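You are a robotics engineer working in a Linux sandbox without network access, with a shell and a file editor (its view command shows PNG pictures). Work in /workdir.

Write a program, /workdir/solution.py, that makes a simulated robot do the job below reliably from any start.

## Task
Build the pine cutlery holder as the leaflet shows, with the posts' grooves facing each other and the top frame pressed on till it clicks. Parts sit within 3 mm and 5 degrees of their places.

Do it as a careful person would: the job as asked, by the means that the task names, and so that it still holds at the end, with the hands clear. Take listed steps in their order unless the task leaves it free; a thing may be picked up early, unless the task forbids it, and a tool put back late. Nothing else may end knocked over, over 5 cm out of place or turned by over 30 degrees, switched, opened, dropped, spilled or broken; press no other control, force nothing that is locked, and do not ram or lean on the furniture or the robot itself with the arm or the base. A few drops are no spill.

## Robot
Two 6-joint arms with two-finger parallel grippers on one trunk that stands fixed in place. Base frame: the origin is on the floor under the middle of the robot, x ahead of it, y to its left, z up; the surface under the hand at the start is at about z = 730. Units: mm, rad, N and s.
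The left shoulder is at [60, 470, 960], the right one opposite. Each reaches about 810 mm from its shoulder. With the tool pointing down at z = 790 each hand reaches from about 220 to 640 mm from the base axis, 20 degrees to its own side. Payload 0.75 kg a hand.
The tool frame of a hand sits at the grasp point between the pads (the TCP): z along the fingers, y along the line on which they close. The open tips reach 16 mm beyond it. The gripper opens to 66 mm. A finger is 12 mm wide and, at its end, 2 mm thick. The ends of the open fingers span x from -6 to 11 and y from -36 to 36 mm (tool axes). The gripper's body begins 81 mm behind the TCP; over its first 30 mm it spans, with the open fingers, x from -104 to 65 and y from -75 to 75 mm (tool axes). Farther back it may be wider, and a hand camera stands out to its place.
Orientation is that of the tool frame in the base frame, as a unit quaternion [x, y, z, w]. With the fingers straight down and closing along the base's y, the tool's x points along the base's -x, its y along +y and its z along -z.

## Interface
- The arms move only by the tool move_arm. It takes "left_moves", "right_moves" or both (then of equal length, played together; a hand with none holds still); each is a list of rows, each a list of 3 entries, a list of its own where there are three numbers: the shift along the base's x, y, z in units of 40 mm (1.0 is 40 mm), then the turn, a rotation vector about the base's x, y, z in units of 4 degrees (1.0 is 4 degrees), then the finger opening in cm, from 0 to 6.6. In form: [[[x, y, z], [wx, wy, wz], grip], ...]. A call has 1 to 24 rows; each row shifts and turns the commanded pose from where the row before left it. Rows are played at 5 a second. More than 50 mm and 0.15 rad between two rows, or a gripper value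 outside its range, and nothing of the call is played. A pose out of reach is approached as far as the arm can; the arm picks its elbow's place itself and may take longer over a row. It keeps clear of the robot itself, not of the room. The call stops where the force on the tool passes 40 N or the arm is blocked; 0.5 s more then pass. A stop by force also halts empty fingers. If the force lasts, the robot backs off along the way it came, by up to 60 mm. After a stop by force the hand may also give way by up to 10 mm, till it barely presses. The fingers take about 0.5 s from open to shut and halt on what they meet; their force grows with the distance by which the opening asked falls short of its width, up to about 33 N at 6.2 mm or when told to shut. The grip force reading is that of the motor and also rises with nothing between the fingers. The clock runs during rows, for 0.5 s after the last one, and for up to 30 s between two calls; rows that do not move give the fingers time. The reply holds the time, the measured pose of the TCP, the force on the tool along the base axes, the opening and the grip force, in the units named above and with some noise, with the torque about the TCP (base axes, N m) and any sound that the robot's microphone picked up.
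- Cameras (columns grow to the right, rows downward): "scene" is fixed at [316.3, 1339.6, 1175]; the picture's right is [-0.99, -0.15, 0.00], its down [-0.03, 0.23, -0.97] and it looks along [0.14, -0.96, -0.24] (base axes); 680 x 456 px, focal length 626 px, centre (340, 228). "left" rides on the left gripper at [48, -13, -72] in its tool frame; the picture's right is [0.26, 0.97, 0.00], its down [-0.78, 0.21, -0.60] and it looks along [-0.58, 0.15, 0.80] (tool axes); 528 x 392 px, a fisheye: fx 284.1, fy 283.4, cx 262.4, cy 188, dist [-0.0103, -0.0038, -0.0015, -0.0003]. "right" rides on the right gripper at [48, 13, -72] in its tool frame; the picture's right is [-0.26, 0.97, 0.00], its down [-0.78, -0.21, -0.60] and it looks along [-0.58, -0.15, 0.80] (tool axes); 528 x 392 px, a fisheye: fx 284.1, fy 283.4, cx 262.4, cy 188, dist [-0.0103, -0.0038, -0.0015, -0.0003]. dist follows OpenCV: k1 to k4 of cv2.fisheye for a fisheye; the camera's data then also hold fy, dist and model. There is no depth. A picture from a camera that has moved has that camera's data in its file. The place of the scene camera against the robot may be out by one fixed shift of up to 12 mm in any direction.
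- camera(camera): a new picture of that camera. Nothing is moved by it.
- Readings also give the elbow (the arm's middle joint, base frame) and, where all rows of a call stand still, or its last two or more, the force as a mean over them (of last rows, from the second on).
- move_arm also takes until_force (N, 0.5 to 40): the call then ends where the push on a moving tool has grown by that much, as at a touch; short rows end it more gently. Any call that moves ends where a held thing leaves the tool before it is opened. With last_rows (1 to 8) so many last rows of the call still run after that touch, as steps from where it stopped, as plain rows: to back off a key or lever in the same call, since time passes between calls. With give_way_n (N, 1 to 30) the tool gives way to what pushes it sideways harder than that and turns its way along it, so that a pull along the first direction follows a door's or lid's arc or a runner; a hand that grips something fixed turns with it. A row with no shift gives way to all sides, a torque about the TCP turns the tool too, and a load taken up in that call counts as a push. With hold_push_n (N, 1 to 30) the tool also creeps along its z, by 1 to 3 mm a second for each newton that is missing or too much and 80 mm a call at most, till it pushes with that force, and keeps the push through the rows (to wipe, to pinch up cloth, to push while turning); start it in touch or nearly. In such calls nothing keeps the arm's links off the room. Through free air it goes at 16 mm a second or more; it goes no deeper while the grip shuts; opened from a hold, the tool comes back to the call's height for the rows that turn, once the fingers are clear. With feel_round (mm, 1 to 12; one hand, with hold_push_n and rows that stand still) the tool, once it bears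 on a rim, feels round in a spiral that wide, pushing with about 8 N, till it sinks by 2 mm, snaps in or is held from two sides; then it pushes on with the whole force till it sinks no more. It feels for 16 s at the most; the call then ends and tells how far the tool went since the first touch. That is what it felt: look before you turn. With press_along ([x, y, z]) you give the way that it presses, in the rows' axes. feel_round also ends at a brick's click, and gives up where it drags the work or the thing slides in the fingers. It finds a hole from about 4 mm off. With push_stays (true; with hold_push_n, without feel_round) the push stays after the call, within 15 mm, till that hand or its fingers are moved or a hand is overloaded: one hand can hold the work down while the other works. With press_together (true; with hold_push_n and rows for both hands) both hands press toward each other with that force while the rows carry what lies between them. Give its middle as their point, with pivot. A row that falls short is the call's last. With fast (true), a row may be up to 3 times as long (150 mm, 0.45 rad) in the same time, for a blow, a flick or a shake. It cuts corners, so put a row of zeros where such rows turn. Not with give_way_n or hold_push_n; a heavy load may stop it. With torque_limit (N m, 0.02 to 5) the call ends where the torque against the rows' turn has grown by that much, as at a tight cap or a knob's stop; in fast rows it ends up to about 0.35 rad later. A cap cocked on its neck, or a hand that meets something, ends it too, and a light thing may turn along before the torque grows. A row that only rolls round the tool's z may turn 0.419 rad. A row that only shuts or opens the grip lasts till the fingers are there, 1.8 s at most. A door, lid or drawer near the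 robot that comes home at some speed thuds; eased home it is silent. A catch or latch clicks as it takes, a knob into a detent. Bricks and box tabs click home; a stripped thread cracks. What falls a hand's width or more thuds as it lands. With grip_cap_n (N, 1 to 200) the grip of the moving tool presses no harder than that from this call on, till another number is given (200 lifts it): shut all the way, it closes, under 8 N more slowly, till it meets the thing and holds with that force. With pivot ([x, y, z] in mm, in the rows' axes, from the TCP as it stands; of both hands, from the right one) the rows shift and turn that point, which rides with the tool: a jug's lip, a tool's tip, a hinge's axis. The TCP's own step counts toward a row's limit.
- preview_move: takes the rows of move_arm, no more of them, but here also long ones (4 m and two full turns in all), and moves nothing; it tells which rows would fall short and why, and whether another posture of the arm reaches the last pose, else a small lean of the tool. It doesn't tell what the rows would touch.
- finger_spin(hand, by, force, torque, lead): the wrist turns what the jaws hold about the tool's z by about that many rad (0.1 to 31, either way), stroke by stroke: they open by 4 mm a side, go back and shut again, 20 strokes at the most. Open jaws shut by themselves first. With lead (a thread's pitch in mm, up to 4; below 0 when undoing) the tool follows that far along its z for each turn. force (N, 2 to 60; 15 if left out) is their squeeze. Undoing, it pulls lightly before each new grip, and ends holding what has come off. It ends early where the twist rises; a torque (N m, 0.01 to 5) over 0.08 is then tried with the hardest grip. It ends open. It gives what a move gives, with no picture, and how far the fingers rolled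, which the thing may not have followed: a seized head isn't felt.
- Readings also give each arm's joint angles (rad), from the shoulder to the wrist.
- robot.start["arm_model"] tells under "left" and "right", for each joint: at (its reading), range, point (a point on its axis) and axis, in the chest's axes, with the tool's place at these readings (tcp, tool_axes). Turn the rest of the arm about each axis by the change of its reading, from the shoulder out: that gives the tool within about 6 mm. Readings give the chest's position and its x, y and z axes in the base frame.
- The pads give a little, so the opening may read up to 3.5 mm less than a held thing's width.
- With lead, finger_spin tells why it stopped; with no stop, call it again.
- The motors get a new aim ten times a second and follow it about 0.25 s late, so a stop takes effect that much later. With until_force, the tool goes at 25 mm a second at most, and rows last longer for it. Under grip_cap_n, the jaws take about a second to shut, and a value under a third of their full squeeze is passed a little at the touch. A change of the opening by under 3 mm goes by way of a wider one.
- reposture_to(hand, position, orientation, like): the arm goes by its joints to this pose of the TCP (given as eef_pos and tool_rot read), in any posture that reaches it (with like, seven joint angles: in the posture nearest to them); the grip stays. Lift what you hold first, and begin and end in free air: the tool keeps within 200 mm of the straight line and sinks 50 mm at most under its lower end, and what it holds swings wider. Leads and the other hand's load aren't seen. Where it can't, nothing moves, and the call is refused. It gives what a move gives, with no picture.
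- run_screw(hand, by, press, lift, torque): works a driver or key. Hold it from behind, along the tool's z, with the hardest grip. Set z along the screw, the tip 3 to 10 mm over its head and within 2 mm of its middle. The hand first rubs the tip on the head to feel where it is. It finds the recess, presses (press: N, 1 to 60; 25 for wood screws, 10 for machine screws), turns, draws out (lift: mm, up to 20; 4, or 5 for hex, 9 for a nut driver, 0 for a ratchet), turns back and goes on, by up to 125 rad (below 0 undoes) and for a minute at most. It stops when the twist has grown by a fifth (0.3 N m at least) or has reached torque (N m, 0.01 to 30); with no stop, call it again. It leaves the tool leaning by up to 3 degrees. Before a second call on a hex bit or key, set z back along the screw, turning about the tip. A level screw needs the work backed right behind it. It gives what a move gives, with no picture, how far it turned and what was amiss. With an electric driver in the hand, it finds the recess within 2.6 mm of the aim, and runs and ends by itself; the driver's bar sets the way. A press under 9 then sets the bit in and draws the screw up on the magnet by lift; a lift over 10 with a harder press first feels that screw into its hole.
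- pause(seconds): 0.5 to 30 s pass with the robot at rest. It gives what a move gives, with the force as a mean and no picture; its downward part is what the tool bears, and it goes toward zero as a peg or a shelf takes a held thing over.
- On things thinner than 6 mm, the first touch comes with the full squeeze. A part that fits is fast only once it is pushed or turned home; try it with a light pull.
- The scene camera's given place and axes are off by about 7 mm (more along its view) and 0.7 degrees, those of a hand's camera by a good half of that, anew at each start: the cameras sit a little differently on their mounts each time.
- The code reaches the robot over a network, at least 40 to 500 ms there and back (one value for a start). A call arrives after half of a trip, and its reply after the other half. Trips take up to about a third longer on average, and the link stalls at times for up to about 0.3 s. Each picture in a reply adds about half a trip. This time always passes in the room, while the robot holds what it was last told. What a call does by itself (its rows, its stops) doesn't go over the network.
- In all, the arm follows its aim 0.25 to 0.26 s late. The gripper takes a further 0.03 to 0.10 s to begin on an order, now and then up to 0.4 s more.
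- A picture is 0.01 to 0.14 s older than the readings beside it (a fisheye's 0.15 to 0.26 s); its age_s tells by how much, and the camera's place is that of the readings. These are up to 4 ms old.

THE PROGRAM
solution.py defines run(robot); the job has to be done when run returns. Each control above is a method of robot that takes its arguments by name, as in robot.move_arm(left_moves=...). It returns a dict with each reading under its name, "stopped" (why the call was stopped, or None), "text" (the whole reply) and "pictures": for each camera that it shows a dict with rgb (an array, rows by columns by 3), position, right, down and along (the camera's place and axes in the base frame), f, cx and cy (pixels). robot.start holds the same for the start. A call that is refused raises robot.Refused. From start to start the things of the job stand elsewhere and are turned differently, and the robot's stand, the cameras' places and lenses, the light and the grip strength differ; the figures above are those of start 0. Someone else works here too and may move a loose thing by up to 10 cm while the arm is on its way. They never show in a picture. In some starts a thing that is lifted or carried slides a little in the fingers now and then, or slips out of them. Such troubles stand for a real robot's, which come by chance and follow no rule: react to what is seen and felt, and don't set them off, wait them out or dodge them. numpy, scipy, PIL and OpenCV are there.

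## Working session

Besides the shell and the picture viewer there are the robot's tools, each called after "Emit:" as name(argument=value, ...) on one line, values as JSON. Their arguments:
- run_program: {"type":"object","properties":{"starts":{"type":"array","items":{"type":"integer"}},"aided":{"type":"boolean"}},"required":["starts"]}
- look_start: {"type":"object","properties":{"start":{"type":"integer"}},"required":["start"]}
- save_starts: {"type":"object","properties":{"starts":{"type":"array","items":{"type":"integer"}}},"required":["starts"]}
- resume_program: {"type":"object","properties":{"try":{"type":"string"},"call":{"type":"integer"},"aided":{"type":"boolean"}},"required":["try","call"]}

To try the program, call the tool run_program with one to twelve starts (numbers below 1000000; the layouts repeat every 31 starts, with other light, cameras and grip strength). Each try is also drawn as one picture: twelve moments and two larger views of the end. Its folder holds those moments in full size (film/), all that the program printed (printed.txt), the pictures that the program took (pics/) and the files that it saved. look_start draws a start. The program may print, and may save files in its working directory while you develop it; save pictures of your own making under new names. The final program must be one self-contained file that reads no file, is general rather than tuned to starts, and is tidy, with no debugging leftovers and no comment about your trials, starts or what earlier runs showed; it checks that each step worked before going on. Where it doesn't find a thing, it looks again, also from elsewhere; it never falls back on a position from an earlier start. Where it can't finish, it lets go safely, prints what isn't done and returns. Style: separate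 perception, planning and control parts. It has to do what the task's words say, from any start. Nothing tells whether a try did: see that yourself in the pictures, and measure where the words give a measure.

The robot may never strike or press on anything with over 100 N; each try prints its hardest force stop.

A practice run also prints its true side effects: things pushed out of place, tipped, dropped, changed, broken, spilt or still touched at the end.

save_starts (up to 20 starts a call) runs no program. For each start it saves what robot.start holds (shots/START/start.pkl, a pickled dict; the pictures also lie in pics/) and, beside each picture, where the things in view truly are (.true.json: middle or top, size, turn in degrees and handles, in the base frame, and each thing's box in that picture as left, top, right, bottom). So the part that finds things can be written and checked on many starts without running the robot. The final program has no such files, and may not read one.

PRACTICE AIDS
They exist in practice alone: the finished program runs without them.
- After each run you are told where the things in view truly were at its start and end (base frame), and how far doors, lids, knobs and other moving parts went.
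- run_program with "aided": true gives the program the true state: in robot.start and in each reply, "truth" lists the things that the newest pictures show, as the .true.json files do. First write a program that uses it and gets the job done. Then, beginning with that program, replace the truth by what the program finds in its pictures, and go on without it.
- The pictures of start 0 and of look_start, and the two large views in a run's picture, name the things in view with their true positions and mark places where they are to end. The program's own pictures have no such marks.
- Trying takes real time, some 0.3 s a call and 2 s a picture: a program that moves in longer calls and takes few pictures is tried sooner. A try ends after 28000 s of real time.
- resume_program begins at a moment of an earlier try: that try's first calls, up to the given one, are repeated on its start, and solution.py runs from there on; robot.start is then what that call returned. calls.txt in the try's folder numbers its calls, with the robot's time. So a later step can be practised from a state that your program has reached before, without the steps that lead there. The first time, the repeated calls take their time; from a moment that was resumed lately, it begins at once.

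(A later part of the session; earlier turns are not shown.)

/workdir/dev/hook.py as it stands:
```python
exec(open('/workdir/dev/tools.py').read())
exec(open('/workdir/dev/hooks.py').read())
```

```bash
cd /workdir; ls dev dev/src; wc -l dev/src/*.py dev/hooks.py dev/hook.py; ls runs | tail -30; ls /workdir
```

```text
dev:
__pycache__
an1.py
an2.py
an3.py
build.py
ed.py
hook.py
hooks.py
kin.py
kit0.py
lib.py
old_control.py
overview.py
resume.txt
sheet.py
show.py
simple.py
src
startposes.pkl
t1.py
t10.py
t11.py
t12.py
t13.py
t14.py
t15.py
t16.py
t17.py
t18.py
t2.py
t20.py
t21.py
t22.py
t23.py
t24.py
t25.py
t26.py
t27.py
t28.py
t29.py
t3.py
t4.py
t5.py
t6.py
t7.py
t8.py
t9.py
tools.py
vis0.py
x1.py
x2.py
x3.py
x4.py
x5.py
x6.py
x7.py
zoom.py

dev/src:
a_geometry.py
b_kit.py
c_perception.py
d_planning.py
e_control.py
f_job.py
  169 dev/src/a_geometry.py
  197 dev/src/b_kit.py
  476 dev/src/c_perception.py
  354 dev/src/d_planning.py
  175 dev/src/e_control.py
  320 dev/src/f_job.py
   78 dev/hooks.py
    2 dev/hook.py
 1771 total
013_start1
013_start2
014_start0
014_start1
014_start2
015_start11
015_start12
015_start20
015_start3
016_start0
016_start1
017_start20
018_start20
019_start20
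020_start20
021_start20
022_start20
023_start20
024_start126
024_start127
024_start128
024_start133
024_start134
024_start135
024_start136
024_start139
024_start142
024_start146
024_start150
024_start153
dev
pics
runs
shots
solution.py
start0
view
```

```bash
cd /workdir; cat dev/src/a_geometry.py dev/src/b_kit.py
```

```text
"""Builds the pine cutlery holder: four posts, two wide panels, three narrow panels, the top frame.

Parts of this file: geometry, the kit's shapes, perception, planning, control, and the job itself.
Units are mm, rad and N; poses are 4 x 4 matrices in the robot's base frame unless said otherwise.
"""
import functools
import itertools

import cv2
import numpy as np
from scipy.spatial import ConvexHull
from scipy.spatial.transform import Rotation

# ======================================================================================
# Geometry
# ======================================================================================

SIDES = ('left', 'right')
OTHER = {'left': 'right', 'right': 'left'}
SIGN = {'left': 1, 'right': -1}
X, Y, Z = np.eye(3)
DEG = np.pi / 180


def turn(vector):
    return Rotation.from_rotvec(vector).as_matrix()


def turn_vector(matrix):
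    return Rotation.from_matrix(matrix).as_rotvec()


def about(axis, angle):
    """The rotation (or rotations) about the x, y or z axis."""
    result = np.tile(np.eye(3), np.shape(angle) + (1, 1))
    i, j = (axis + 1) % 3, (axis + 2) % 3
    result[..., i, i] = result[..., j, j] = np.cos(angle)
    result[..., j, i], result[..., i, j] = np.sin(angle), -np.sin(angle)
    return result


def about_y(angle):
    return about(1, angle)


def about_z(angle):
    return about(2, angle)


def pose(position=(0, 0, 0), rotation=np.eye(3)):
    result = np.eye(4)
    result[:3, :3], result[:3, 3] = rotation, position
    return result


def upright(x, y, z, yaw=0.0):
    return pose((x, y, z), about_z(yaw))


def nudge(step):
    """The pose (or poses) made of a shift and a rotation vector."""
    step = np.asarray(step, float)
    result = np.tile(np.eye(4), step.shape[:-1] + (1, 1))
    result[..., :3, :3], result[..., :3, 3] = turn(step[..., 3:]), step[..., :3]
    return result


def invert(frame):
    return pose(-frame[:3, :3].T @ frame[:3, 3], frame[:3, :3].T)


def carry(frame, points):
    return points @ np.swapaxes(frame[..., :3, :3], -1, -2) + (frame[:, None, :3, 3] if frame.ndim == 3 else frame[:3, 3])


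def offset(first, second):
    """The shift and the rotation vector that lead from one pose to another, in the axes of the first."""
    step = invert(first) @ second
    return np.r_[step[:3, 3], turn_vector(step[:3, :3])]


def raised(frame, height):
    return pose(Z * height) @ frame


def yaw_of(frame):
    return np.arctan2(frame[1, 0], frame[0, 0])


def tilt_of(frame):
    return np.arccos(np.clip(frame[2, 2], -1, 1))


def wrap(angle, period=2 * np.pi):
    return (angle + period / 2) % period - period / 2


def blend(first, second, share):
    """The pose that lies that share of the straight way from the first to the second."""
    rotation = turn(share * turn_vector(second[:3, :3] @ first[:3, :3].T)) @ first[:3, :3]
    return pose(first[:3, 3] + share * (second[:3, 3] - first[:3, 3]), rotation)


def twists_of(frame):
    """How shifts along and turns about a frame's axes move the space: columns of (velocity at 0, spin)."""
    axes = frame[:3, :3]
    return np.block([[axes, np.cross(frame[:3, 3], axes.T).T], [np.zeros((3, 3)), axes]])


def hand_pose(position, heading=0.0, lean=0.0):
    """Fingers down, closing across the heading, their tips leaning forward along it."""
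    return pose(position, about_z(heading) @ about_y(np.pi - lean))


SHOULDER = {side: np.array([60.0, 470.0 * SIGN[side], 960.0]) for side in SIDES}
UPPER_ARM, FOREARM, HAND = np.array([60.0, 0.0, 300.0]), 300.0, 200.0


def arm_chain(side, joints):
    """The tool's pose, and each joint's axis and a point on it."""
    s = -SIGN[side]
    upper = about_z(s * joints[0]) @ about_y(joints[1])
    elbow = SHOULDER[side] + upper @ UPPER_ARM
    fore = upper @ about_y(joints[2])
    wrist = elbow + FOREARM * fore[:, 2]
    hand = fore @ about_z(s * joints[3]) @ about_y(joints[4])
    axes = np.array([s * Z, upper[:, 1], upper[:, 1], s * fore[:, 2], hand[:, 1], s * hand[:, 2]])
    points = np.array([SHOULDER[side], SHOULDER[side], elbow, wrist, wrist, wrist])
    return pose(wrist + HAND * hand[:, 2], hand @ about_z(s * joints[5])), axes, points


def tool_at(side, joints):
    return arm_chain(side, joints)[0]


def joints_for(side, tool):
    """The joint angles, elbow up, that put the tool there (or many tools); a stretched arm if it is too far."""
    s = -SIGN[side]
    x, y, z = np.moveaxis(wrist_of(side, tool), -1, 0)
    upper, crook = np.linalg.norm(UPPER_ARM), np.arctan2(UPPER_ARM[0], UPPER_ARM[2])
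    bend = np.arccos(np.clip((x * x + y * y + z * z - upper ** 2 - FOREARM ** 2) / (2 * upper * FOREARM), -1, 1))
    waist = np.arctan2(y, x)
    shoulder = np.arctan2(np.hypot(x, y), z) - np.arctan2(FOREARM * np.sin(bend), upper + FOREARM * np.cos(bend)) - crook
    rest = about_y(-shoulder - bend - crook) @ about_z(-waist) @ tool[..., :3, :3]
    return np.stack([s * waist, shoulder, bend + crook, s * np.arctan2(rest[..., 1, 2], rest[..., 0, 2]),
                     np.arccos(np.clip(rest[..., 2, 2], -1, 1)), s * np.arctan2(rest[..., 2, 1], -rest[..., 2, 0])], -1)


def wrist_of(side, tool):
    """The way from the shoulder to the wrist."""
    return tool[..., :3, 3] - HAND * tool[..., :3, 2] - SHOULDER[side]


def bearing(side, point):
    """The heading from the shoulder to a point."""
    return np.arctan2(point[1] - SHOULDER[side][1], point[0] - SHOULDER[side][0])


def nearer_side(point):
    return min(SIDES, key=lambda side: np.linalg.norm(point - SHOULDER[side]))


def camera_mount(side):
    """The hand camera's nominal pose in the tool frame (x right, y down, z along its view)."""
    s = SIGN[side]
    axes = np.array([[.2567 * s, .9665, 0], [-.775, .2058 * s, -.5975], [-.5775, .1533 * s, .8018]]).T
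    return pose((48.5, -12.7 * s, -73.0), turn(turn_vector(axes)))


# ======================================================================================
# The kit's and the gripper's shapes
# ======================================================================================

PINE, WALNUT, GREY, RACK = 1, 2, 3, 4
TABLE_Z, BOARD_THICKNESS, BASE_THICKNESS = 730.0, 8.0, 20.0
HOLE_X, HOLE_Y = 62.0, 37.0
TENON, POST_TOP, DOWEL_TOP, PANEL_HEIGHT, RIB_TOP = 13.0, 101.0, 109.0, 87.5, 77.5


class Shape:
    """A rigid thing made of boxes (x0, x1, y0, y1, z0, z1, material), as the cameras see it.

    Its edges are sampled as points with directions, grouped in short runs; its faces as spots with
    a material. Round holes add rings of edge; blanks are boxes that hide things but show no edges.
    """

    def __init__(self, boxes, step=2.0, rings=(), blanks=()):
        self.low, self.high = self.corners(boxes)
        self.materials = np.array([box[6] for box in boxes])
        lines = self.straight_edges(step) + [self.ring(*ring) for ring in rings]
        self.points = np.concatenate([points for points, _ in lines])
        self.directions = np.concatenate([directions for _, directions in lines])
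        self.line = np.concatenate([np.full(len(points), k) for k, (points, _) in enumerate(lines)])
        bits = np.concatenate([np.arange(len(points)) // (4 if np.ptp(directions, axis=0).max() == 0 else 2)
                               for points, directions in lines])
        self.run = np.unique(self.line * 1000 + bits, return_inverse=True)[1]
        self.spots, self.spot_materials = self.face_spots(4 * step)
        self.low, self.high = self.corners(list(boxes) + list(blanks))
        self.skin = self.skin_points()
        self.size = np.linalg.norm(self.skin[:, :2], axis=1).max()

    @staticmethod
    def corners(boxes):
        spans = np.array([box[:6] for box in boxes], float).reshape(-1, 3, 2)
        return spans.min(2), spans.max(2)

    def material_at(self, points):
        inside = ((points[:, None] > self.low) & (points[:, None] < self.high)).all(2)
        return (inside * self.materials).max(1)

    def straight_edges(self, step):
        """The pieces of the boxes' edges along which the surface folds or changes its material."""
        lines = []
        for a, along in enumerate(np.eye(3)):
            first, second = np.roll(along, 1), np.roll(along, 2)
            places = {(u, v) for low, high in zip(self.low, self.high)
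                      for u in (low @ first, high @ first) for v in (low @ second, high @ second)}
            stations = np.arange(self.low[:, a].min() + .513 * step, self.high[:, a].max() - .3 * step, step)
            for u, v in sorted(places):
                points = u * first + v * second + stations[:, None] * along
                around = np.array([self.material_at(points + .05 * (i * first + j * second))
                                   for i in (-1, 1) for j in (-1, 1)])
                solid = (around > 0).sum(0)
                shows = (solid % 2 == 1) | ((solid == 2) & (2 * around.max(0) != around.sum(0)))
                if shows.sum() > 1:
                    lines.append((points[shows], np.tile(along, (shows.sum(), 1))))
        return lines

    @staticmethod
    def ring(centre, radius):
        angles = np.arange(20) * np.pi / 10
        outward = np.c_[np.cos(angles), np.sin(angles), 0 * angles]
        return np.array(centre) + radius * outward, np.cross(Z, outward)

    def face_spots(self, step):
        spots, materials = [], []
        for low, high, material in zip(self.low, self.high, self.materials):
            counts = np.maximum(1, np.round((high - low) / step)).astype(int)
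            grids = [low[a] + (np.arange(counts[a]) + .5) / counts[a] * (high[a] - low[a]) for a in range(3)]
            for a, face in [(a, face) for a in range(3) for face in (low[a] - .02, high[a] + .02)]:
                points = np.array(list(itertools.product(*[[face] if b == a else grids[b] for b in range(3)])))
                points = points[(self.material_at(points) == 0) & (points[:, 2] > 0)]
                spots.append(points)
                materials.append(np.full(len(points), material))
        return np.concatenate(spots), np.concatenate(materials)

    def skin_points(self, step=8.0):
        """A coarse lattice on the boxes' faces, for keeping clear of them."""
        points = []
        for low, high in zip(self.low, self.high):
            lattice = np.array(list(itertools.product(*[np.linspace(a, b, int(2 + (b - a) / step)) for a, b in zip(low, high)])))
            points.append(lattice[((lattice == low) | (lattice == high)).any(1)])
        points = np.concatenate(points)
        return points[np.unique(np.round(points / 6), axis=0, return_index=True)[1]]

    def hides(self, eye, points):
        """Which points (in this shape's frame) it hides from the eye."""
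        rays = points - eye
        rays[np.abs(rays) < 1e-9] = 1e-9
        first, second = (self.low + .08 - eye) / rays[:, None], (self.high - .08 - eye) / rays[:, None]
        enter, leave = np.minimum(first, second).max(2), np.maximum(first, second).min(2)
        return ((enter < leave) & (enter < 1) & (leave > 0)).any(1)

    def distance(self, points):
        """How far the points (in this shape's frame) are from it."""
        gaps = np.maximum(0, np.maximum(self.low - points[:, None], points[:, None] - self.high))
        return np.sqrt((gaps ** 2).sum(2).min(1))


def holed_base(half=5.7):
    x0, x1, y0, y1 = HOLE_X - half, HOLE_X + half, HOLE_Y - half, HOLE_Y + half
    slabs = [(-80, 80, -y0, y0), (-80, 80, y1, 55), (-80, 80, -55, -y1)]
    slabs += [(u, v, s * y0, s * y1) for s in (-1, 1) for u, v in ((-80, -x1), (-x0, x0), (x1, 80))]
    return [slab + (0, BASE_THICKNESS, PINE) for slab in slabs] + [(-80, 80, -55, 55, 0, 6, PINE)]


BASE = Shape(holed_base())
# A post's grooves open to its own +x and +y.
POST = Shape([box + (TENON, POST_TOP, WALNUT) for box in
              ((-9, 3.9, -9, 3.9), (3.9, 9, -9, -3.5), (-9, -3.5, 3.9, 9), (3.5, 9, 3.5, 9))]
             + [(-5, 5, -5, 5, 0, TENON, PINE)], step=1.5, blanks=[(-4, 4, -4, 4, POST_TOP, DOWEL_TOP)])
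# A wide panel's ribs stand out to its own +y.
WIDE_PANEL = Shape([(-57.5, 57.5, -3, 3, 0, PANEL_HEIGHT, PINE)]
                   + [(s * 3.5, s * 8.3, 3, 8, 0, RIB_TOP, WALNUT) for s in (-1, 1)])
NARROW_PANEL = Shape([(-32.5, 32.5, -3, 3, 0, PANEL_HEIGHT, PINE)])
FRAME = Shape([box + (0, 10, WALNUT) for s in (-1, 1) for box in ((-73, 73, s * 27, s * 47), (s * 53, s * 73, -27, 27))]
              + [(-6, 6, -27, 27, 0, 28, WALNUT)],
              rings=[((i * HOLE_X, j * HOLE_Y, 10), 4.0) for i in (-1, 1) for j in (-1, 1)])

# How the kit comes packed: each part's shape and its (x, y, yaw) on its board.
POST_RACK = [(POST, x, -85, yaw * DEG) for x, yaw in ((-100, 90), (-34, 0), (32, -90), (98, 90))] \
    + [(WIDE_PANEL, 0, y, np.pi) for y in (0, 85)]
PANEL_RACK = [(NARROW_PANEL, -75, y, 0) for y in (-85, 0, 85)]


def board_with(rack):
    holders = []
    for shape, x, y, _ in rack:
        half_x, half_y, top = {POST: (13, 13, 21), WIDE_PANEL: (50, 10, 26), NARROW_PANEL: (39, 10, 26)}[shape]
        holders.append((x - half_x, x + half_x, y - half_y, y + half_y, BOARD_THICKNESS, top))
    shape = Shape([(-145, 145, -135, 135, 0, BOARD_THICKNESS, GREY)], step=4.0, blanks=holders)
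    free = shape.distance(shape.spots + 4 * Z) > 3
    shape.spots, shape.spot_materials = shape.spots[free], shape.spot_materials[free]
    shape.skin = shape.skin[shape.skin[:, 2] > 20]
    return shape


POST_BOARD, PANEL_BOARD = board_with(POST_RACK), board_with(PANEL_RACK)


class Place:
    """Where a part belongs on the base.

    Its slots are the part's right poses there. Coming down, the part can move sideways till it is
    `hover` above a slot and enters its fit at `mouth`. The `mates` are the points of its foot that
    enter, and `play` is how far they may be off along its x and y.
    """

    def __init__(self, name, shape, position, yaws, mouth, hover, mates, play):
        self.name, self.shape, self.mouth, self.hover = name, shape, mouth, hover
        self.slots = [upright(*position, yaw * DEG) for yaw in yaws]
        self.mates, self.play = np.array([(x, y, 0.0) for x, y in mates]), np.array(play)


CORNERS = ((-1, -1), (1, -1), (1, 1), (-1, 1))
POST_FOOT, POST_HEIGHT = BASE_THICKNESS - TENON, POST_TOP - TENON
# The leaflet's steps, each with the places that it fills.
LEAFLET = [
    [Place('corner post', POST, (i * HOLE_X, j * HOLE_Y, POST_FOOT), [90 * k], TENON, TENON + 5, [(0, 0)], (.8, .8))
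     for k, (i, j) in enumerate(CORNERS)],
    [Place('wide panel', WIDE_PANEL, (0, j * HOLE_Y, BASE_THICKNESS), [90 + 90 * j], POST_HEIGHT, POST_HEIGHT + 12,
           [(-55.5, 0), (55.5, 0)], (1.1, .55)) for j in (-1, 1)],
    [Place('end panel', NARROW_PANEL, (i * HOLE_X, 0, BASE_THICKNESS), [90, -90], POST_HEIGHT, POST_HEIGHT + 12,
           [(-30.5, 0), (30.5, 0)], (1.1, .55)) for i in (-1, 1)],
    [Place('divider', NARROW_PANEL, (0, 0, BASE_THICKNESS), [90, -90], RIB_TOP, PANEL_HEIGHT + 5,
           [(-31, 0), (31, 0)], (1.2, .55))],
    [Place('top frame', FRAME, (0, 0, BASE_THICKNESS + POST_HEIGHT), [0, 180], 8, 14,
           [(i * HOLE_X, j * HOLE_Y) for i, j in CORNERS], (1.4, 1.4))]]

# A finger in the tool frame, with y counted outward from its pad: convex pieces, and the straight
# edges that its own hand's camera sees against the background.
FINGER_PIECES = [
    np.array([(-1.5, 0, 16), (8, 0, 16), (8.5, 2, 16), (-1.5, 2, 16), (-26, 7, -53), (-26, 30, -50), (17, 5.5, -38), (19.7, 26, -39)]),
    np.array([(x, y, z) for x, z in ((14, -35), (21, -38), (26.5, -46), (26.5, -60), (14, -60)) for y in (6, 30)]),
    np.array(list(itertools.product((-26, 24), (7, 30), (-53, -81))))]
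FINGER_EDGES = [((-1.05, 0, 16.07), (-26.12, 6.97, -52.64)), ((7.81, 0, 16.2), (-1.75, -.1, 15.87)),
                ((8.54, 1.9, 16.72), (19.7, 26.23, -38.98))]
# The rest of the gripper: its body with the bracket, and the camera.
HAND_PIECES = [np.array(list(itertools.product((-45, 45), (-75, 75), (-81, -111)))),
               np.array(list(itertools.product((-125, -45), (-35, 35), (-81, -135)))),
               np.array(list(itertools.product((-35, 35), (-35, 35), (-111, -230)))),
               np.array(list(itertools.product((35, 70), (-32, 32), (-66, -111))))]


def gripper_pieces(opening):
    fingers = [(piece + Y * opening / 2) * (1, s, 1) for piece in FINGER_PIECES for s in (-1, 1)]
    return fingers, HAND_PIECES


def between_corners(piece, count):
    """Points on the lines between all corners of a convex piece."""
    first, second = np.triu_indices(len(piece), 1)
    shares = np.linspace(0, 1, count)[:, None, None]
    return (piece[first] * shares + piece[second] * (1 - shares)).reshape(-1, 3)
```

```bash
cd /workdir; cat dev/src/c_perception.py
```

```text
# ======================================================================================
# Perception
# ======================================================================================


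def read_joints(reply, side):
    return joints_for(side, pose(reply[side + '_eef_pos'], Rotation.from_quat(reply[side + '_tool_rot']).as_matrix()))


class Picture:
    """One picture of a hand's camera, with the arms' readings at that moment."""

    def __init__(self, data, reply, side, white=None):
        self.side, self.rgb = side, data['rgb']
        self.focal, self.centre = np.array([data['f'], data['fy']]), np.array([data['cx'], data['cy']])
        self.distortion = data['dist']
        self.joints = {s: read_joints(reply, s) for s in SIDES}
        self.opening = {s: reply[s + '_grip_width'] for s in SIDES}
        self.smooth = cv2.GaussianBlur(self.rgb.astype(np.float32), (0, 0), .6)
        self.white = self.table_colour() if white is None else white
        self.clear = np.ones(self.rgb.shape[:2], bool)
        self.cues = {}

    def chroma(self):
        light = np.log(cv2.GaussianBlur(self.smooth, (0, 0), .8) + 4)
        return np.dstack([light[..., 0] - light[..., 1], light[..., 1] - light[..., 2]])

    def table_colour(self):
        """The chroma of the bright yellowish table top, against which the camera's colour cast is taken out."""
        chroma, green = self.chroma(), self.smooth[..., 1]
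        yellowish = chroma[..., 1] > .18
        return np.median(chroma[yellowish & (green >= np.percentile(green[yellowish], 50))], axis=0) \
            if yellowish.mean() > .05 else None

    def project(self, points):
        """Pixels of points in the camera's frame."""
        off_axis = np.hypot(points[..., 0], points[..., 1]) + 1e-9
        angle = np.arctan2(off_axis, points[..., 2])
        square, k = np.minimum(angle * angle, 2), self.distortion
        radius = angle * (1 + square * (k[0] + square * (k[1] + square * (k[2] + square * k[3]))))
        return points[..., :2] * (radius / off_axis)[..., None] * self.focal + self.centre

    def cells(self, pixels):
        height, width = self.clear.shape
        return np.clip(pixels[..., 1] + .5, 0, height - 1).astype(int), np.clip(pixels[..., 0] + .5, 0, width - 1).astype(int)

    def mask_out(self, pieces):
        """Marks what is not worth looking at: the picture's rim, and convex pieces (in the camera's frame)."""
        covered = np.zeros(self.clear.shape, np.uint8)
        for piece in pieces:
            points = between_corners(piece, 7)
            points = points[points[:, 2] > .2 * np.linalg.norm(points, axis=1)]
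            if len(points) > 2:
                cv2.fillConvexPoly(covered, cv2.convexHull(self.project(points).round().astype(np.int32)), 1)
        covered[[0, -1]] = covered[:, [0, -1]] = 1
        rows, columns = np.indices(covered.shape)
        covered[np.hypot(columns - self.centre[0], rows - self.centre[1]) > 290] = 1
        self.clear, self.cues = cv2.dilate(covered, np.ones((7, 7))) == 0, {}

    def cue_maps(self, blur):
        """Per pixel: how strongly and which way an edge runs (2 maps), and how like each material it is (-1 to 1)."""
        if 0 not in self.cues:
            light = np.log(self.smooth + 12)
            gx, gy = cv2.Sobel(light, -1, 1, 0) / 8, cv2.Sobel(light, -1, 0, 1) / 8
            energy = (gx * gx + gy * gy).sum(2) + .035 ** 2
            chroma = self.chroma() - (self.white if self.white is not None else (.07, .32))
            yellow = chroma[..., 1]
            red = chroma[..., 0] - .24 * yellow
            ramp = lambda value, width: np.clip(value / width, -1, 1)
            pine = np.minimum.reduce([ramp(red - .018, .015), ramp(.1 - red, .03), ramp(yellow + .08, .05)])
            grey = np.minimum(ramp(-.05 - red, .025), ramp(-.18 - yellow, .06))
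            maps = [(gy * gy - gx * gx).sum(2) / energy, -2 * (gx * gy).sum(2) / energy,
                    pine, ramp(red - .1, .03), grey]
            self.cues[0] = (np.dstack(maps) * self.clear[..., None]).astype(np.float32)
        if blur not in self.cues:
            self.cues[blur] = cv2.GaussianBlur(self.cues[0], (0, 0), blur, borderType=cv2.BORDER_CONSTANT)
            self.cues[blur][..., :2] *= np.sqrt(blur)
        return self.cues[blur]

    def likeness(self, marks, frames, blur):
        """How well the picture bears out the marks, for each of the frames that carry them into the camera's."""
        points, directions, spots, materials = marks
        maps, frames = self.cue_maps(blur), frames.astype(np.float32)
        pixels = self.project(carry(frames, points))
        run = self.project(carry(frames, points + directions)) - pixels
        u, v, edge = run[..., 0], run[..., 1], maps[self.cells(pixels)]
        along = (edge[..., 0] * (u * u - v * v) + edge[..., 1] * 2 * u * v) / (u * u + v * v + .05)
        return along.mean(1) + .5 * maps[self.cells(self.project(carry(frames, spots))) + (1 + materials,)].mean(1)

    def find_edges(self, points, directions, runs, reach, strong=12):
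        """For each run of points (in the camera's frame), how far across it the picture's edge lies.

        Returns each run's first index, its middle, the pixels that it moves across itself for each mm
        along the camera's axes, the edge's offset in pixels, and how plain that edge is (0 to 1).
        """
        pixels = self.project(points)
        along = self.project(points + .1 * directions) - pixels
        length = np.linalg.norm(along, axis=1)
        along /= length[:, None] + 1e-9
        across = along[:, ::-1] * (-1, 1)
        gains = np.stack([((self.project(points + .05 * axis) - pixels) * across).sum(1) / .05 for axis in np.eye(3)], 1)
        stations = np.arange(-reach - 1.5, reach + 1.6, .5)
        profile = 0
        for shift in (-.7, .7):
            grid = (pixels + shift * along)[:, None] + stations[:, None] * across[:, None]
            profile += cv2.remap(self.smooth, grid.astype(np.float32), None, cv2.INTER_CUBIC, borderMode=cv2.BORDER_REPLICATE) / 2
        first = np.flatnonzero(np.r_[True, np.diff(runs) != 0])
        count = np.diff(np.r_[first, len(runs)])
        mean = lambda values: (np.add.reduceat(values, first).T / count).T
        profile = np.maximum(mean(profile), 1)
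        slope = np.linalg.norm(profile[:, 2:] - profile[:, :-2], axis=2)
        stations = stations[2:-2]
        peaks = (slope[:, 1:-1] >= slope[:, 2:]) & (slope[:, 1:-1] > slope[:, :-2])
        merit = peaks * np.minimum(slope[:, 1:-1], strong) * np.exp(-.5 * (stations / (.6 * reach)) ** 2)
        best, rows = merit.argmax(1), np.arange(len(first))
        before, top, after = (slope[rows, best + k] for k in range(3))
        shifts = stations[best] + .25 * (before - after) / np.minimum(before - 2 * top + after, -1e-6)
        plain = (merit.max(1) > 0) * np.clip((top - 2) / 6, 0, 1) * np.minimum(mean(length) * count * 4, 1)
        return first, mean(points), mean(gains), shifts, plain


class Body:
    """Something with a pose: in the room (no parent), on another body, or on a hand (parent 'left' or 'right')."""

    def __init__(self, name, shape, slot):
        self.name, self.shape, self.slot = name, shape, slice(slot, slot + 6)
        self.parent, self.local, self.known = None, np.eye(4), False

    def root(self):
        return self.parent.root() if isinstance(self.parent, Body) else self


def spread(shift, height, tilt, yaw):
    """Standard deviations of a pose in its own frame, from mm and degrees."""
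    return np.array([shift, shift, height, tilt * DEG, tilt * DEG, yaw * DEG])


class Scene:
    """Where everything is, kept by a Kalman filter that is fed with the edges in the hands' pictures.

    Besides the bodies' poses it keeps what the arms' readings miss: an offset for each joint, which
    drifts as the arm moves, and the way each camera sits on its hand.
    """

    def __init__(self, joints):
        self.joints, self.joints_seen = dict(joints), dict(joints)
        self.offsets = {side: np.zeros(6) for side in SIDES}
        self.offset_slot = {side: slice(6 * k, 6 * k + 6) for k, side in enumerate(SIDES)}
        self.covariance = np.diag(np.tile([.01, .012, .015, .04, .04, .05], 2) ** 2)
        self.nodes, self.random = [], np.random.default_rng(0)
        self.cameras = {side: self.add(side + ' camera', None) for side in SIDES}
        for side, camera in self.cameras.items():
            self.put(camera, side, camera_mount(side), spread(2.5, 3.5, .35, .45))

    # ---- bookkeeping

    def add(self, name, shape):
        self.nodes.append(Body(name, shape, len(self.covariance)))
        self.covariance = np.pad(self.covariance, (0, 6))
        self.loosen(self.nodes[-1], np.ones(6))
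        return self.nodes[-1]

    def put(self, body, parent, local, deviations):
        body.parent, body.local, body.known = parent, local, True
        self.covariance[body.slot] = self.covariance[:, body.slot] = 0
        self.loosen(body, deviations)

    def loosen(self, body, deviations):
        self.covariance[body.slot, body.slot] += np.diag(np.square(deviations) + 1e-10)

    def let_slip(self, body, amount):
        """Allows for a held body having slid between the pads, and turned about the line on which they close."""
        motion = twists_of(invert(body.local) @ pose(8 * Z)) * amount * np.array([.12, .02, .12, .03 * DEG, .25 * DEG, .03 * DEG])
        self.covariance[body.slot, body.slot] += motion @ motion.T

    def let_swing(self, body, pivot, angle):
        """Allows for a body having turned on the table about a point of its own."""
        motion = twists_of(pose(pivot))[:, 5] * angle
        self.covariance[body.slot, body.slot] += np.outer(motion, motion)

    def relax(self, body, home, deviations, share):
        """Forgets a share of what is known of a body's pose beyond that it is near its home."""
        kept = np.sqrt(1 - share)
        body.local = blend(home, body.local, kept)
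        self.covariance[body.slot] *= kept
        self.covariance[:, body.slot] *= kept
        self.loosen(body, deviations * np.sqrt(share))

    def forget(self, body):
        body.known = False

    def hand_over(self, body, parent, deviations):
        self.put(body, parent, invert(self.pose(parent)) @ self.pose(body), deviations)

    def bodies(self):
        return [body for body in self.nodes if body.shape and body.known and body.root().known]

    def family(self, head):
        return [body for body in self.bodies() if body is head or body.parent is head]

    def save(self):
        return dict(self.offsets), [(node.parent, node.local, node.known) for node in self.nodes], self.covariance.copy()

    def restore(self, saved, step=None):
        """Goes back to saved poses, or to those moved by a step of the filter's state."""
        step = np.zeros(len(self.covariance)) if step is None else step
        self.offsets = {side: saved[0][side] + step[self.offset_slot[side]] for side in SIDES}
        for node, (parent, local, known) in zip(self.nodes, saved[1]):
            node.parent, node.local, node.known = parent, local @ nudge(step[node.slot]), known
        self.covariance = saved[2].copy()

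    def pose(self, node, joints=None):
        """The true pose of a body or of a hand's tool."""
        if node is None:
            return np.eye(4)
        if node in SIDES:
            return tool_at(node, (joints or self.joints)[node] + self.offsets[node])
        return self.pose(node.parent, joints) @ node.local

    def twists(self, node, joints):
        """How each entry of the filter's state moves a body or a tool."""
        if isinstance(node, Body):
            result = self.twists(node.parent, joints)
            result[:, node.slot] = twists_of(self.pose(node, joints))
            return result
        result = np.zeros((6, len(self.covariance)))
        if node:
            _, axes, points = arm_chain(node, joints[node] + self.offsets[node])
            result[:, self.offset_slot[node]] = np.c_[np.cross(points, axes), axes].T
        return result

    def sighting(self, picture, body):
        """A body's pose in a picture's camera frame, and how the filter's state moves it there."""
        camera = self.cameras[picture.side]
        to_camera = invert(self.pose(camera, picture.joints))
        motion = twists_of(to_camera) @ (self.twists(body, picture.joints) - self.twists(camera, picture.joints))
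        return to_camera @ self.pose(body, picture.joints), motion

    # ---- what a picture should show

    def take_in(self, picture):
        """Lets the joints' offsets drift by the way the arms have come, and masks the grippers."""
        for side in SIDES:
            travel = np.linalg.norm(picture.joints[side] - self.joints_seen[side])
            slot = self.offset_slot[side]
            self.covariance[slot, slot] += np.diag(np.square([.001, .002, .002, .003, .003, .003]) * (travel + .02))
        self.joints_seen = dict(picture.joints)
        self.mask(picture)

    def mask(self, picture):
        side, other = picture.side, OTHER[picture.side]
        own = [carry(invert(self.cameras[side].local), piece) for piece in gripper_pieces(picture.opening[side])[0]]
        to_camera = invert(self.pose(self.cameras[side], picture.joints)) @ self.pose(other, picture.joints)
        picture.mask_out(own + [carry(to_camera, piece) for piece in sum(gripper_pieces(picture.opening[other]), [])])

    def in_sight(self, picture, body, points):
        """The indices of those points on a body that the picture should show."""
        eye = self.pose(self.cameras[picture.side], picture.joints)
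        points = carry(self.pose(body, picture.joints), points)
        index = np.flatnonzero(picture.clear[picture.cells(picture.project(carry(invert(eye), points)))])
        for other in self.bodies():
            if len(index):
                to_other = invert(self.pose(other, picture.joints))
                index = index[~other.shape.hides(carry(to_other, eye[:3, 3]), carry(to_other, points[index]))]
        return index

    def runs_in_sight(self, picture, bodies):
        return sum(len(set(body.shape.run[self.in_sight(picture, body, body.shape.points)])) for body in bodies)

    def marks(self, picture, bodies, frame, count=250, only_in_sight=True):
        """A sample of the bodies' edges and spots in the given frame, for Picture.likeness."""
        columns = [], [], [], []
        for body in bodies:
            shape, place = body.shape, invert(frame) @ self.pose(body, picture.joints)
            edges, spots = ((self.in_sight(picture, body, points) if only_in_sight else np.flatnonzero(points[:, 2] > 6.5))
                            for points in (shape.points, shape.spots))
            values = (carry(place, shape.points[edges]), shape.directions[edges] @ place[:3, :3].T,
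                      carry(place, shape.spots[spots]), shape.spot_materials[spots])
            for column, value in zip(columns, values):
                column.append(value)
        points, directions, spots, materials = (np.concatenate(column) for column in columns)
        if min(len(points), len(spots)) < 8:
            return None
        some, few = self.random.permutation(len(points))[:count], self.random.permutation(len(spots))[:count]
        return points[some].astype(np.float32), directions[some].astype(np.float32), spots[few].astype(np.float32), materials[few]

    # ---- fitting

    def rough_step(self, picture, bodies, step, covariance):
        """Where bodies that move as one may be too far off for the edge fit, searches the picture for them.

        The search keeps to what the covariance allows. Returns the step and covariance that result.
        """
        eye = self.pose(self.cameras[picture.side], picture.joints)
        marks = self.marks(picture, bodies, eye)
        if marks is None:
            return step, covariance
        middle = pose(marks[0].mean(0))
        motion = twists_of(invert(middle)) @ self.sighting(picture, bodies[0])[1]
        doubt = motion @ covariance @ motion.T + 1e-10 * np.eye(6)
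        mean, scatter = np.zeros(6), 2 * doubt
        for attempt in range(14):
            trials = self.random.multivariate_normal(mean, scatter, 500 if attempt < 3 else 200, method='cholesky')
            frames = middle @ nudge(trials) @ invert(middle)
            wander = np.linalg.norm(picture.project(carry(frames[:40], marks[0][:40])).std(0), axis=1).mean()
            if wander < (2.0 if attempt == 0 else .8):
                break
            merit = picture.likeness(marks, frames, 6 if wander > 12 else 3 if wander > 4 else 1.5)
            merit -= .004 * (trials @ np.linalg.inv(doubt) * trials).sum(1)
            best = trials[np.argsort(-merit)[:25]]
            mean, scatter = best.mean(0), .8 * np.cov(best.T) + .2 * scatter
        if attempt == 0:
            return step, covariance
        gain = covariance @ motion.T @ np.linalg.inv(doubt)
        return step + gain @ mean, covariance - .98 * gain @ doubt @ gain.T

    def edge_rows(self, picture, body, index, reach):
        """The filter's measurements for some of a body's edge points: Jacobian, offsets, plainness, precision."""
        shape = body.shape
        frame, motion = self.sighting(picture, body)
        first, middles, gains, offsets, plain = picture.find_edges(
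            carry(frame, shape.points[index]), shape.directions[index] @ frame[:3, :3].T, shape.run[index], reach)
        lines = shape.line[index][first]
        variance = (.2 ** 2 + .1 ** 2 * (gains ** 2).sum(1)) * (1 + .4 * np.bincount(lines)[lines])
        return np.c_[gains, np.cross(middles, gains)] @ motion, offsets, plain, 1 / variance

    def finger_rows(self, picture, reach):
        """The same for the edges of the camera's own open fingers, which tell how it sits on the hand."""
        shares = np.linspace(.15, .85, 16)[:, None]
        edges = [(np.array(edge) + Y * picture.opening[picture.side] / 2) * (1, s, 1) for edge in FINGER_EDGES for s in (-1, 1)]
        points = np.concatenate([a + shares * (b - a) for a, b in edges])
        directions = np.repeat([(b - a) / np.linalg.norm(b - a) for a, b in edges], len(shares), axis=0)
        camera = self.cameras[picture.side]
        frame = invert(camera.local)
        _, middles, gains, offsets, plain = picture.find_edges(
            carry(frame, points), directions @ frame[:3, :3].T, np.arange(len(points)) // 2, reach, strong=60)
        jacobian = np.zeros((len(offsets), len(self.covariance)))
        jacobian[:, camera.slot] = -np.c_[gains, np.cross(middles, gains)]
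        return jacobian, offsets, plain, np.full(len(offsets), 1 / .7 ** 2)

    def settle(self, measure, reaches, step=None):
        """The filter's update, repeated with a shrinking reach while the model closes in on the edges."""
        saved, prior = self.save(), np.linalg.inv(self.covariance)
        step = np.zeros(len(prior)) if step is None else step
        for reach in reaches:
            self.restore(saved, step)
            rows = measure(reach)
            if not rows:
                return
            jacobian, offsets, plain, precision = (np.concatenate(column) for column in zip(*rows))
            wanted = offsets + jacobian @ step
            for width in (.6, .35, .25, .25):
                weights = plain * precision / (1 + ((wanted - jacobian @ step) / (width * reach + .2)) ** 2) ** 2
                information = prior + jacobian.T @ (jacobian * weights[:, None])
                step = np.linalg.solve(information, jacobian.T @ (weights * wanted))
        self.restore(saved, step)
        covariance = np.linalg.inv(information)
        self.covariance = (covariance + covariance.T) / 2

    def fit(self, pictures, bodies):
        """Brings the estimate in line with what the pictures show of these bodies."""
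        saved, step, covariance = self.save(), np.zeros(len(self.covariance)), self.covariance
        roots = sorted({body.root() for body in bodies}, key=lambda root: (np.trace(covariance[root.slot, root.slot]), root.name))
        for root, picture in itertools.product(roots, pictures):
            step, covariance = self.rough_step(picture, [body for body in bodies if body.root() is root], step, covariance)
            self.restore(saved, step)
        shown = [(picture, body, self.in_sight(picture, body, body.shape.points)) for picture in pictures for body in bodies]
        self.restore(saved)
        self.settle(lambda reach: [self.edge_rows(*entry, reach) for entry in shown if len(entry[2]) > 3], (5, 3, 2, 2), step)

    def fit_mount(self, picture):
        self.settle(lambda reach: [self.finger_rows(picture, reach)], (20, 14, 8, 4, 2))
        self.mask(picture)

    def support(self, pictures, body):
        """How many runs of the body's edges are in sight, the share that is found, and how well its colour agrees."""
        found, tints = [np.zeros(0)], [np.zeros(0)]
        for picture in pictures:
            shape, frame = body.shape, self.sighting(picture, body)[0]
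            edges, spots = self.in_sight(picture, body, shape.points), self.in_sight(picture, body, shape.spots)
            if len(edges) > 3:
                _, offsets, plain, _ = self.edge_rows(picture, body, edges, 2)
                found.append((np.abs(offsets) < .9) & (plain > .2))
            cells = picture.cells(picture.project(carry(frame, shape.spots[spots])))
            tints.append(picture.cue_maps(0)[cells + (1 + shape.spot_materials[spots],)] > 0)
        found, tints = np.concatenate(found), np.concatenate(tints)
        return len(found), found.sum() / max(len(found), 1), tints.sum() / max(len(tints), 1)

    def merit(self, pictures, bodies):
        """The share of the bodies' edges in sight that the pictures show, less if the colours disagree."""
        runs, edges, tint = np.array([self.support(pictures, body) for body in bodies]).T
        return (runs @ edges - np.maximum(0, .5 * runs.sum() - runs @ tint)) / max(runs.sum(), 16)

    def candidates(self, picture, body, centre, radius, yaws, count=4):
        """The likeliest upright poses of a body, with what stands on it, within a square about a centre."""
        self.put(body, None, pose(), np.ones(6))
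        marks = self.marks(picture, self.family(body), pose(), 120, only_in_sight=False)
        grid, to_camera = body.shape.size / 11, invert(self.pose(self.cameras[picture.side], picture.joints))
        steps = np.arange(-radius, radius + 1, grid)
        frames = np.array([[upright(0, 0, centre[2], yaw)] for yaw in yaws]).repeat(len(steps) ** 2, axis=1)
        frames[..., :2, 3] = np.array(list(itertools.product(steps, steps))) + centre[:2]
        merits = np.concatenate([picture.likeness(marks, to_camera @ batch, round(grid / 3)) for batch in frames])
        frames, best = np.concatenate(frames), []
        for _ in range(count):
            best.append(frames[merits.argmax()])
            alike = np.abs(frames[:, :2, 0] @ best[-1][:2, 0]) > np.cos(25 * DEG)
            merits[alike & (np.linalg.norm(frames[:, :2, 3] - best[-1][:2, 3], axis=1) < 3 * grid)] = -np.inf
        return best

    def locate(self, picture, body, centre, radius, yaws):
        """Searches for a body that stands about level near the centre. Tells whether the picture bears it out."""
        saved, outcomes = self.save(), []
        tilt = 2.5 if body.shape is FRAME else .1
        for candidate in self.candidates(picture, body, centre, radius, yaws):
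            self.restore(saved)
            self.put(body, None, candidate, spread(body.shape.size / 18, .2 + tilt, tilt, 5))
            self.fit([picture], self.family(body))
            runs, edges, tint = np.array([self.support([picture], member) for member in self.family(body)]).T
            merit = runs @ (edges + tint) / max(runs.sum(), 70)
            if merit > 1.3:
                outcomes.append((merit + self.support([picture], body)[1], self.save()))
        self.restore(max(outcomes, key=lambda outcome: outcome[0], default=(0, saved))[1])
        return bool(outcomes)


PLAY = {POST: spread(.5, .3, .3, 1.5), WIDE_PANEL: spread(.6, .3, .3, .4), NARROW_PANEL: spread(.6, .3, .3, .6), FRAME: spread(1, 2, 1, .6)}


class Kit:
    """The kit's things in a scene, and which places are filled so far."""

    def __init__(self, scene):
        self.scene, self.filled, self.slots = scene, {}, {}
        self.base, self.frame = scene.add('base', BASE), scene.add('top frame', FRAME)
        self.boards = [scene.add('post board', POST_BOARD), scene.add('panel board', PANEL_BOARD)]
        self.parts = [self.frame]
        for board, rack in zip(self.boards, (POST_RACK, PANEL_RACK)):
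            for shape, x, y, yaw in rack:
                self.parts.append(scene.add(f'part {len(self.parts)}', shape))
                scene.put(self.parts[-1], board, upright(x, y, BOARD_THICKNESS, yaw), spread(.7, .2, .4, .7))

    def spare(self, shape):
        return [part for part in self.parts if part.shape is shape and part.known and part not in self.filled.values()]

    def steps_left(self):
        steps = [[place for place in step if place not in self.filled] for step in LEAFLET]
        return [step for step in steps if step]

    def settle(self, place, slot, part):
        """Takes a part to be in its slot, anywhere within the play of its fit."""
        self.filled[place], self.slots[part] = part, slot
        self.scene.put(part, self.base, slot, PLAY[part.shape])

    def unsettle(self, part):
        self.filled = {place: other for place, other in self.filled.items() if other is not part}

    def rattle(self, share=.25):
        """Lets the fitted parts shift within their play."""
        for part in self.filled.values():
            self.scene.relax(part, self.slots[part], PLAY[part.shape], share)

    def seat(self, place, slot):
        """The slot in the room, shifted and turned to suit the parts that hold it as they really stand."""
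        holders = [(self.scene.pose(part), self.slots[part], part.shape) for part in self.filled.values()]
        base = self.scene.pose(self.base)
        if place.shape is POST:
            return base @ slot
        mouths, moved = carry(raised(slot, place.mouth - 1), place.mates), []
        for mouth in mouths:
            real, ideal, _ = min(holders, key=lambda holder: holder[2].distance(carry(invert(holder[1]), mouth[None]))[0])
            moved.append(carry(invert(base @ slot) @ real @ invert(ideal), mouth)[:2] @ (1, 1j))
        moved = np.array(moved)
        yaw = np.angle(moved @ (place.mates[:, :2] @ (1, -1j)))
        return base @ slot @ upright(moved.mean().real, moved.mean().imag, 0, yaw)
```

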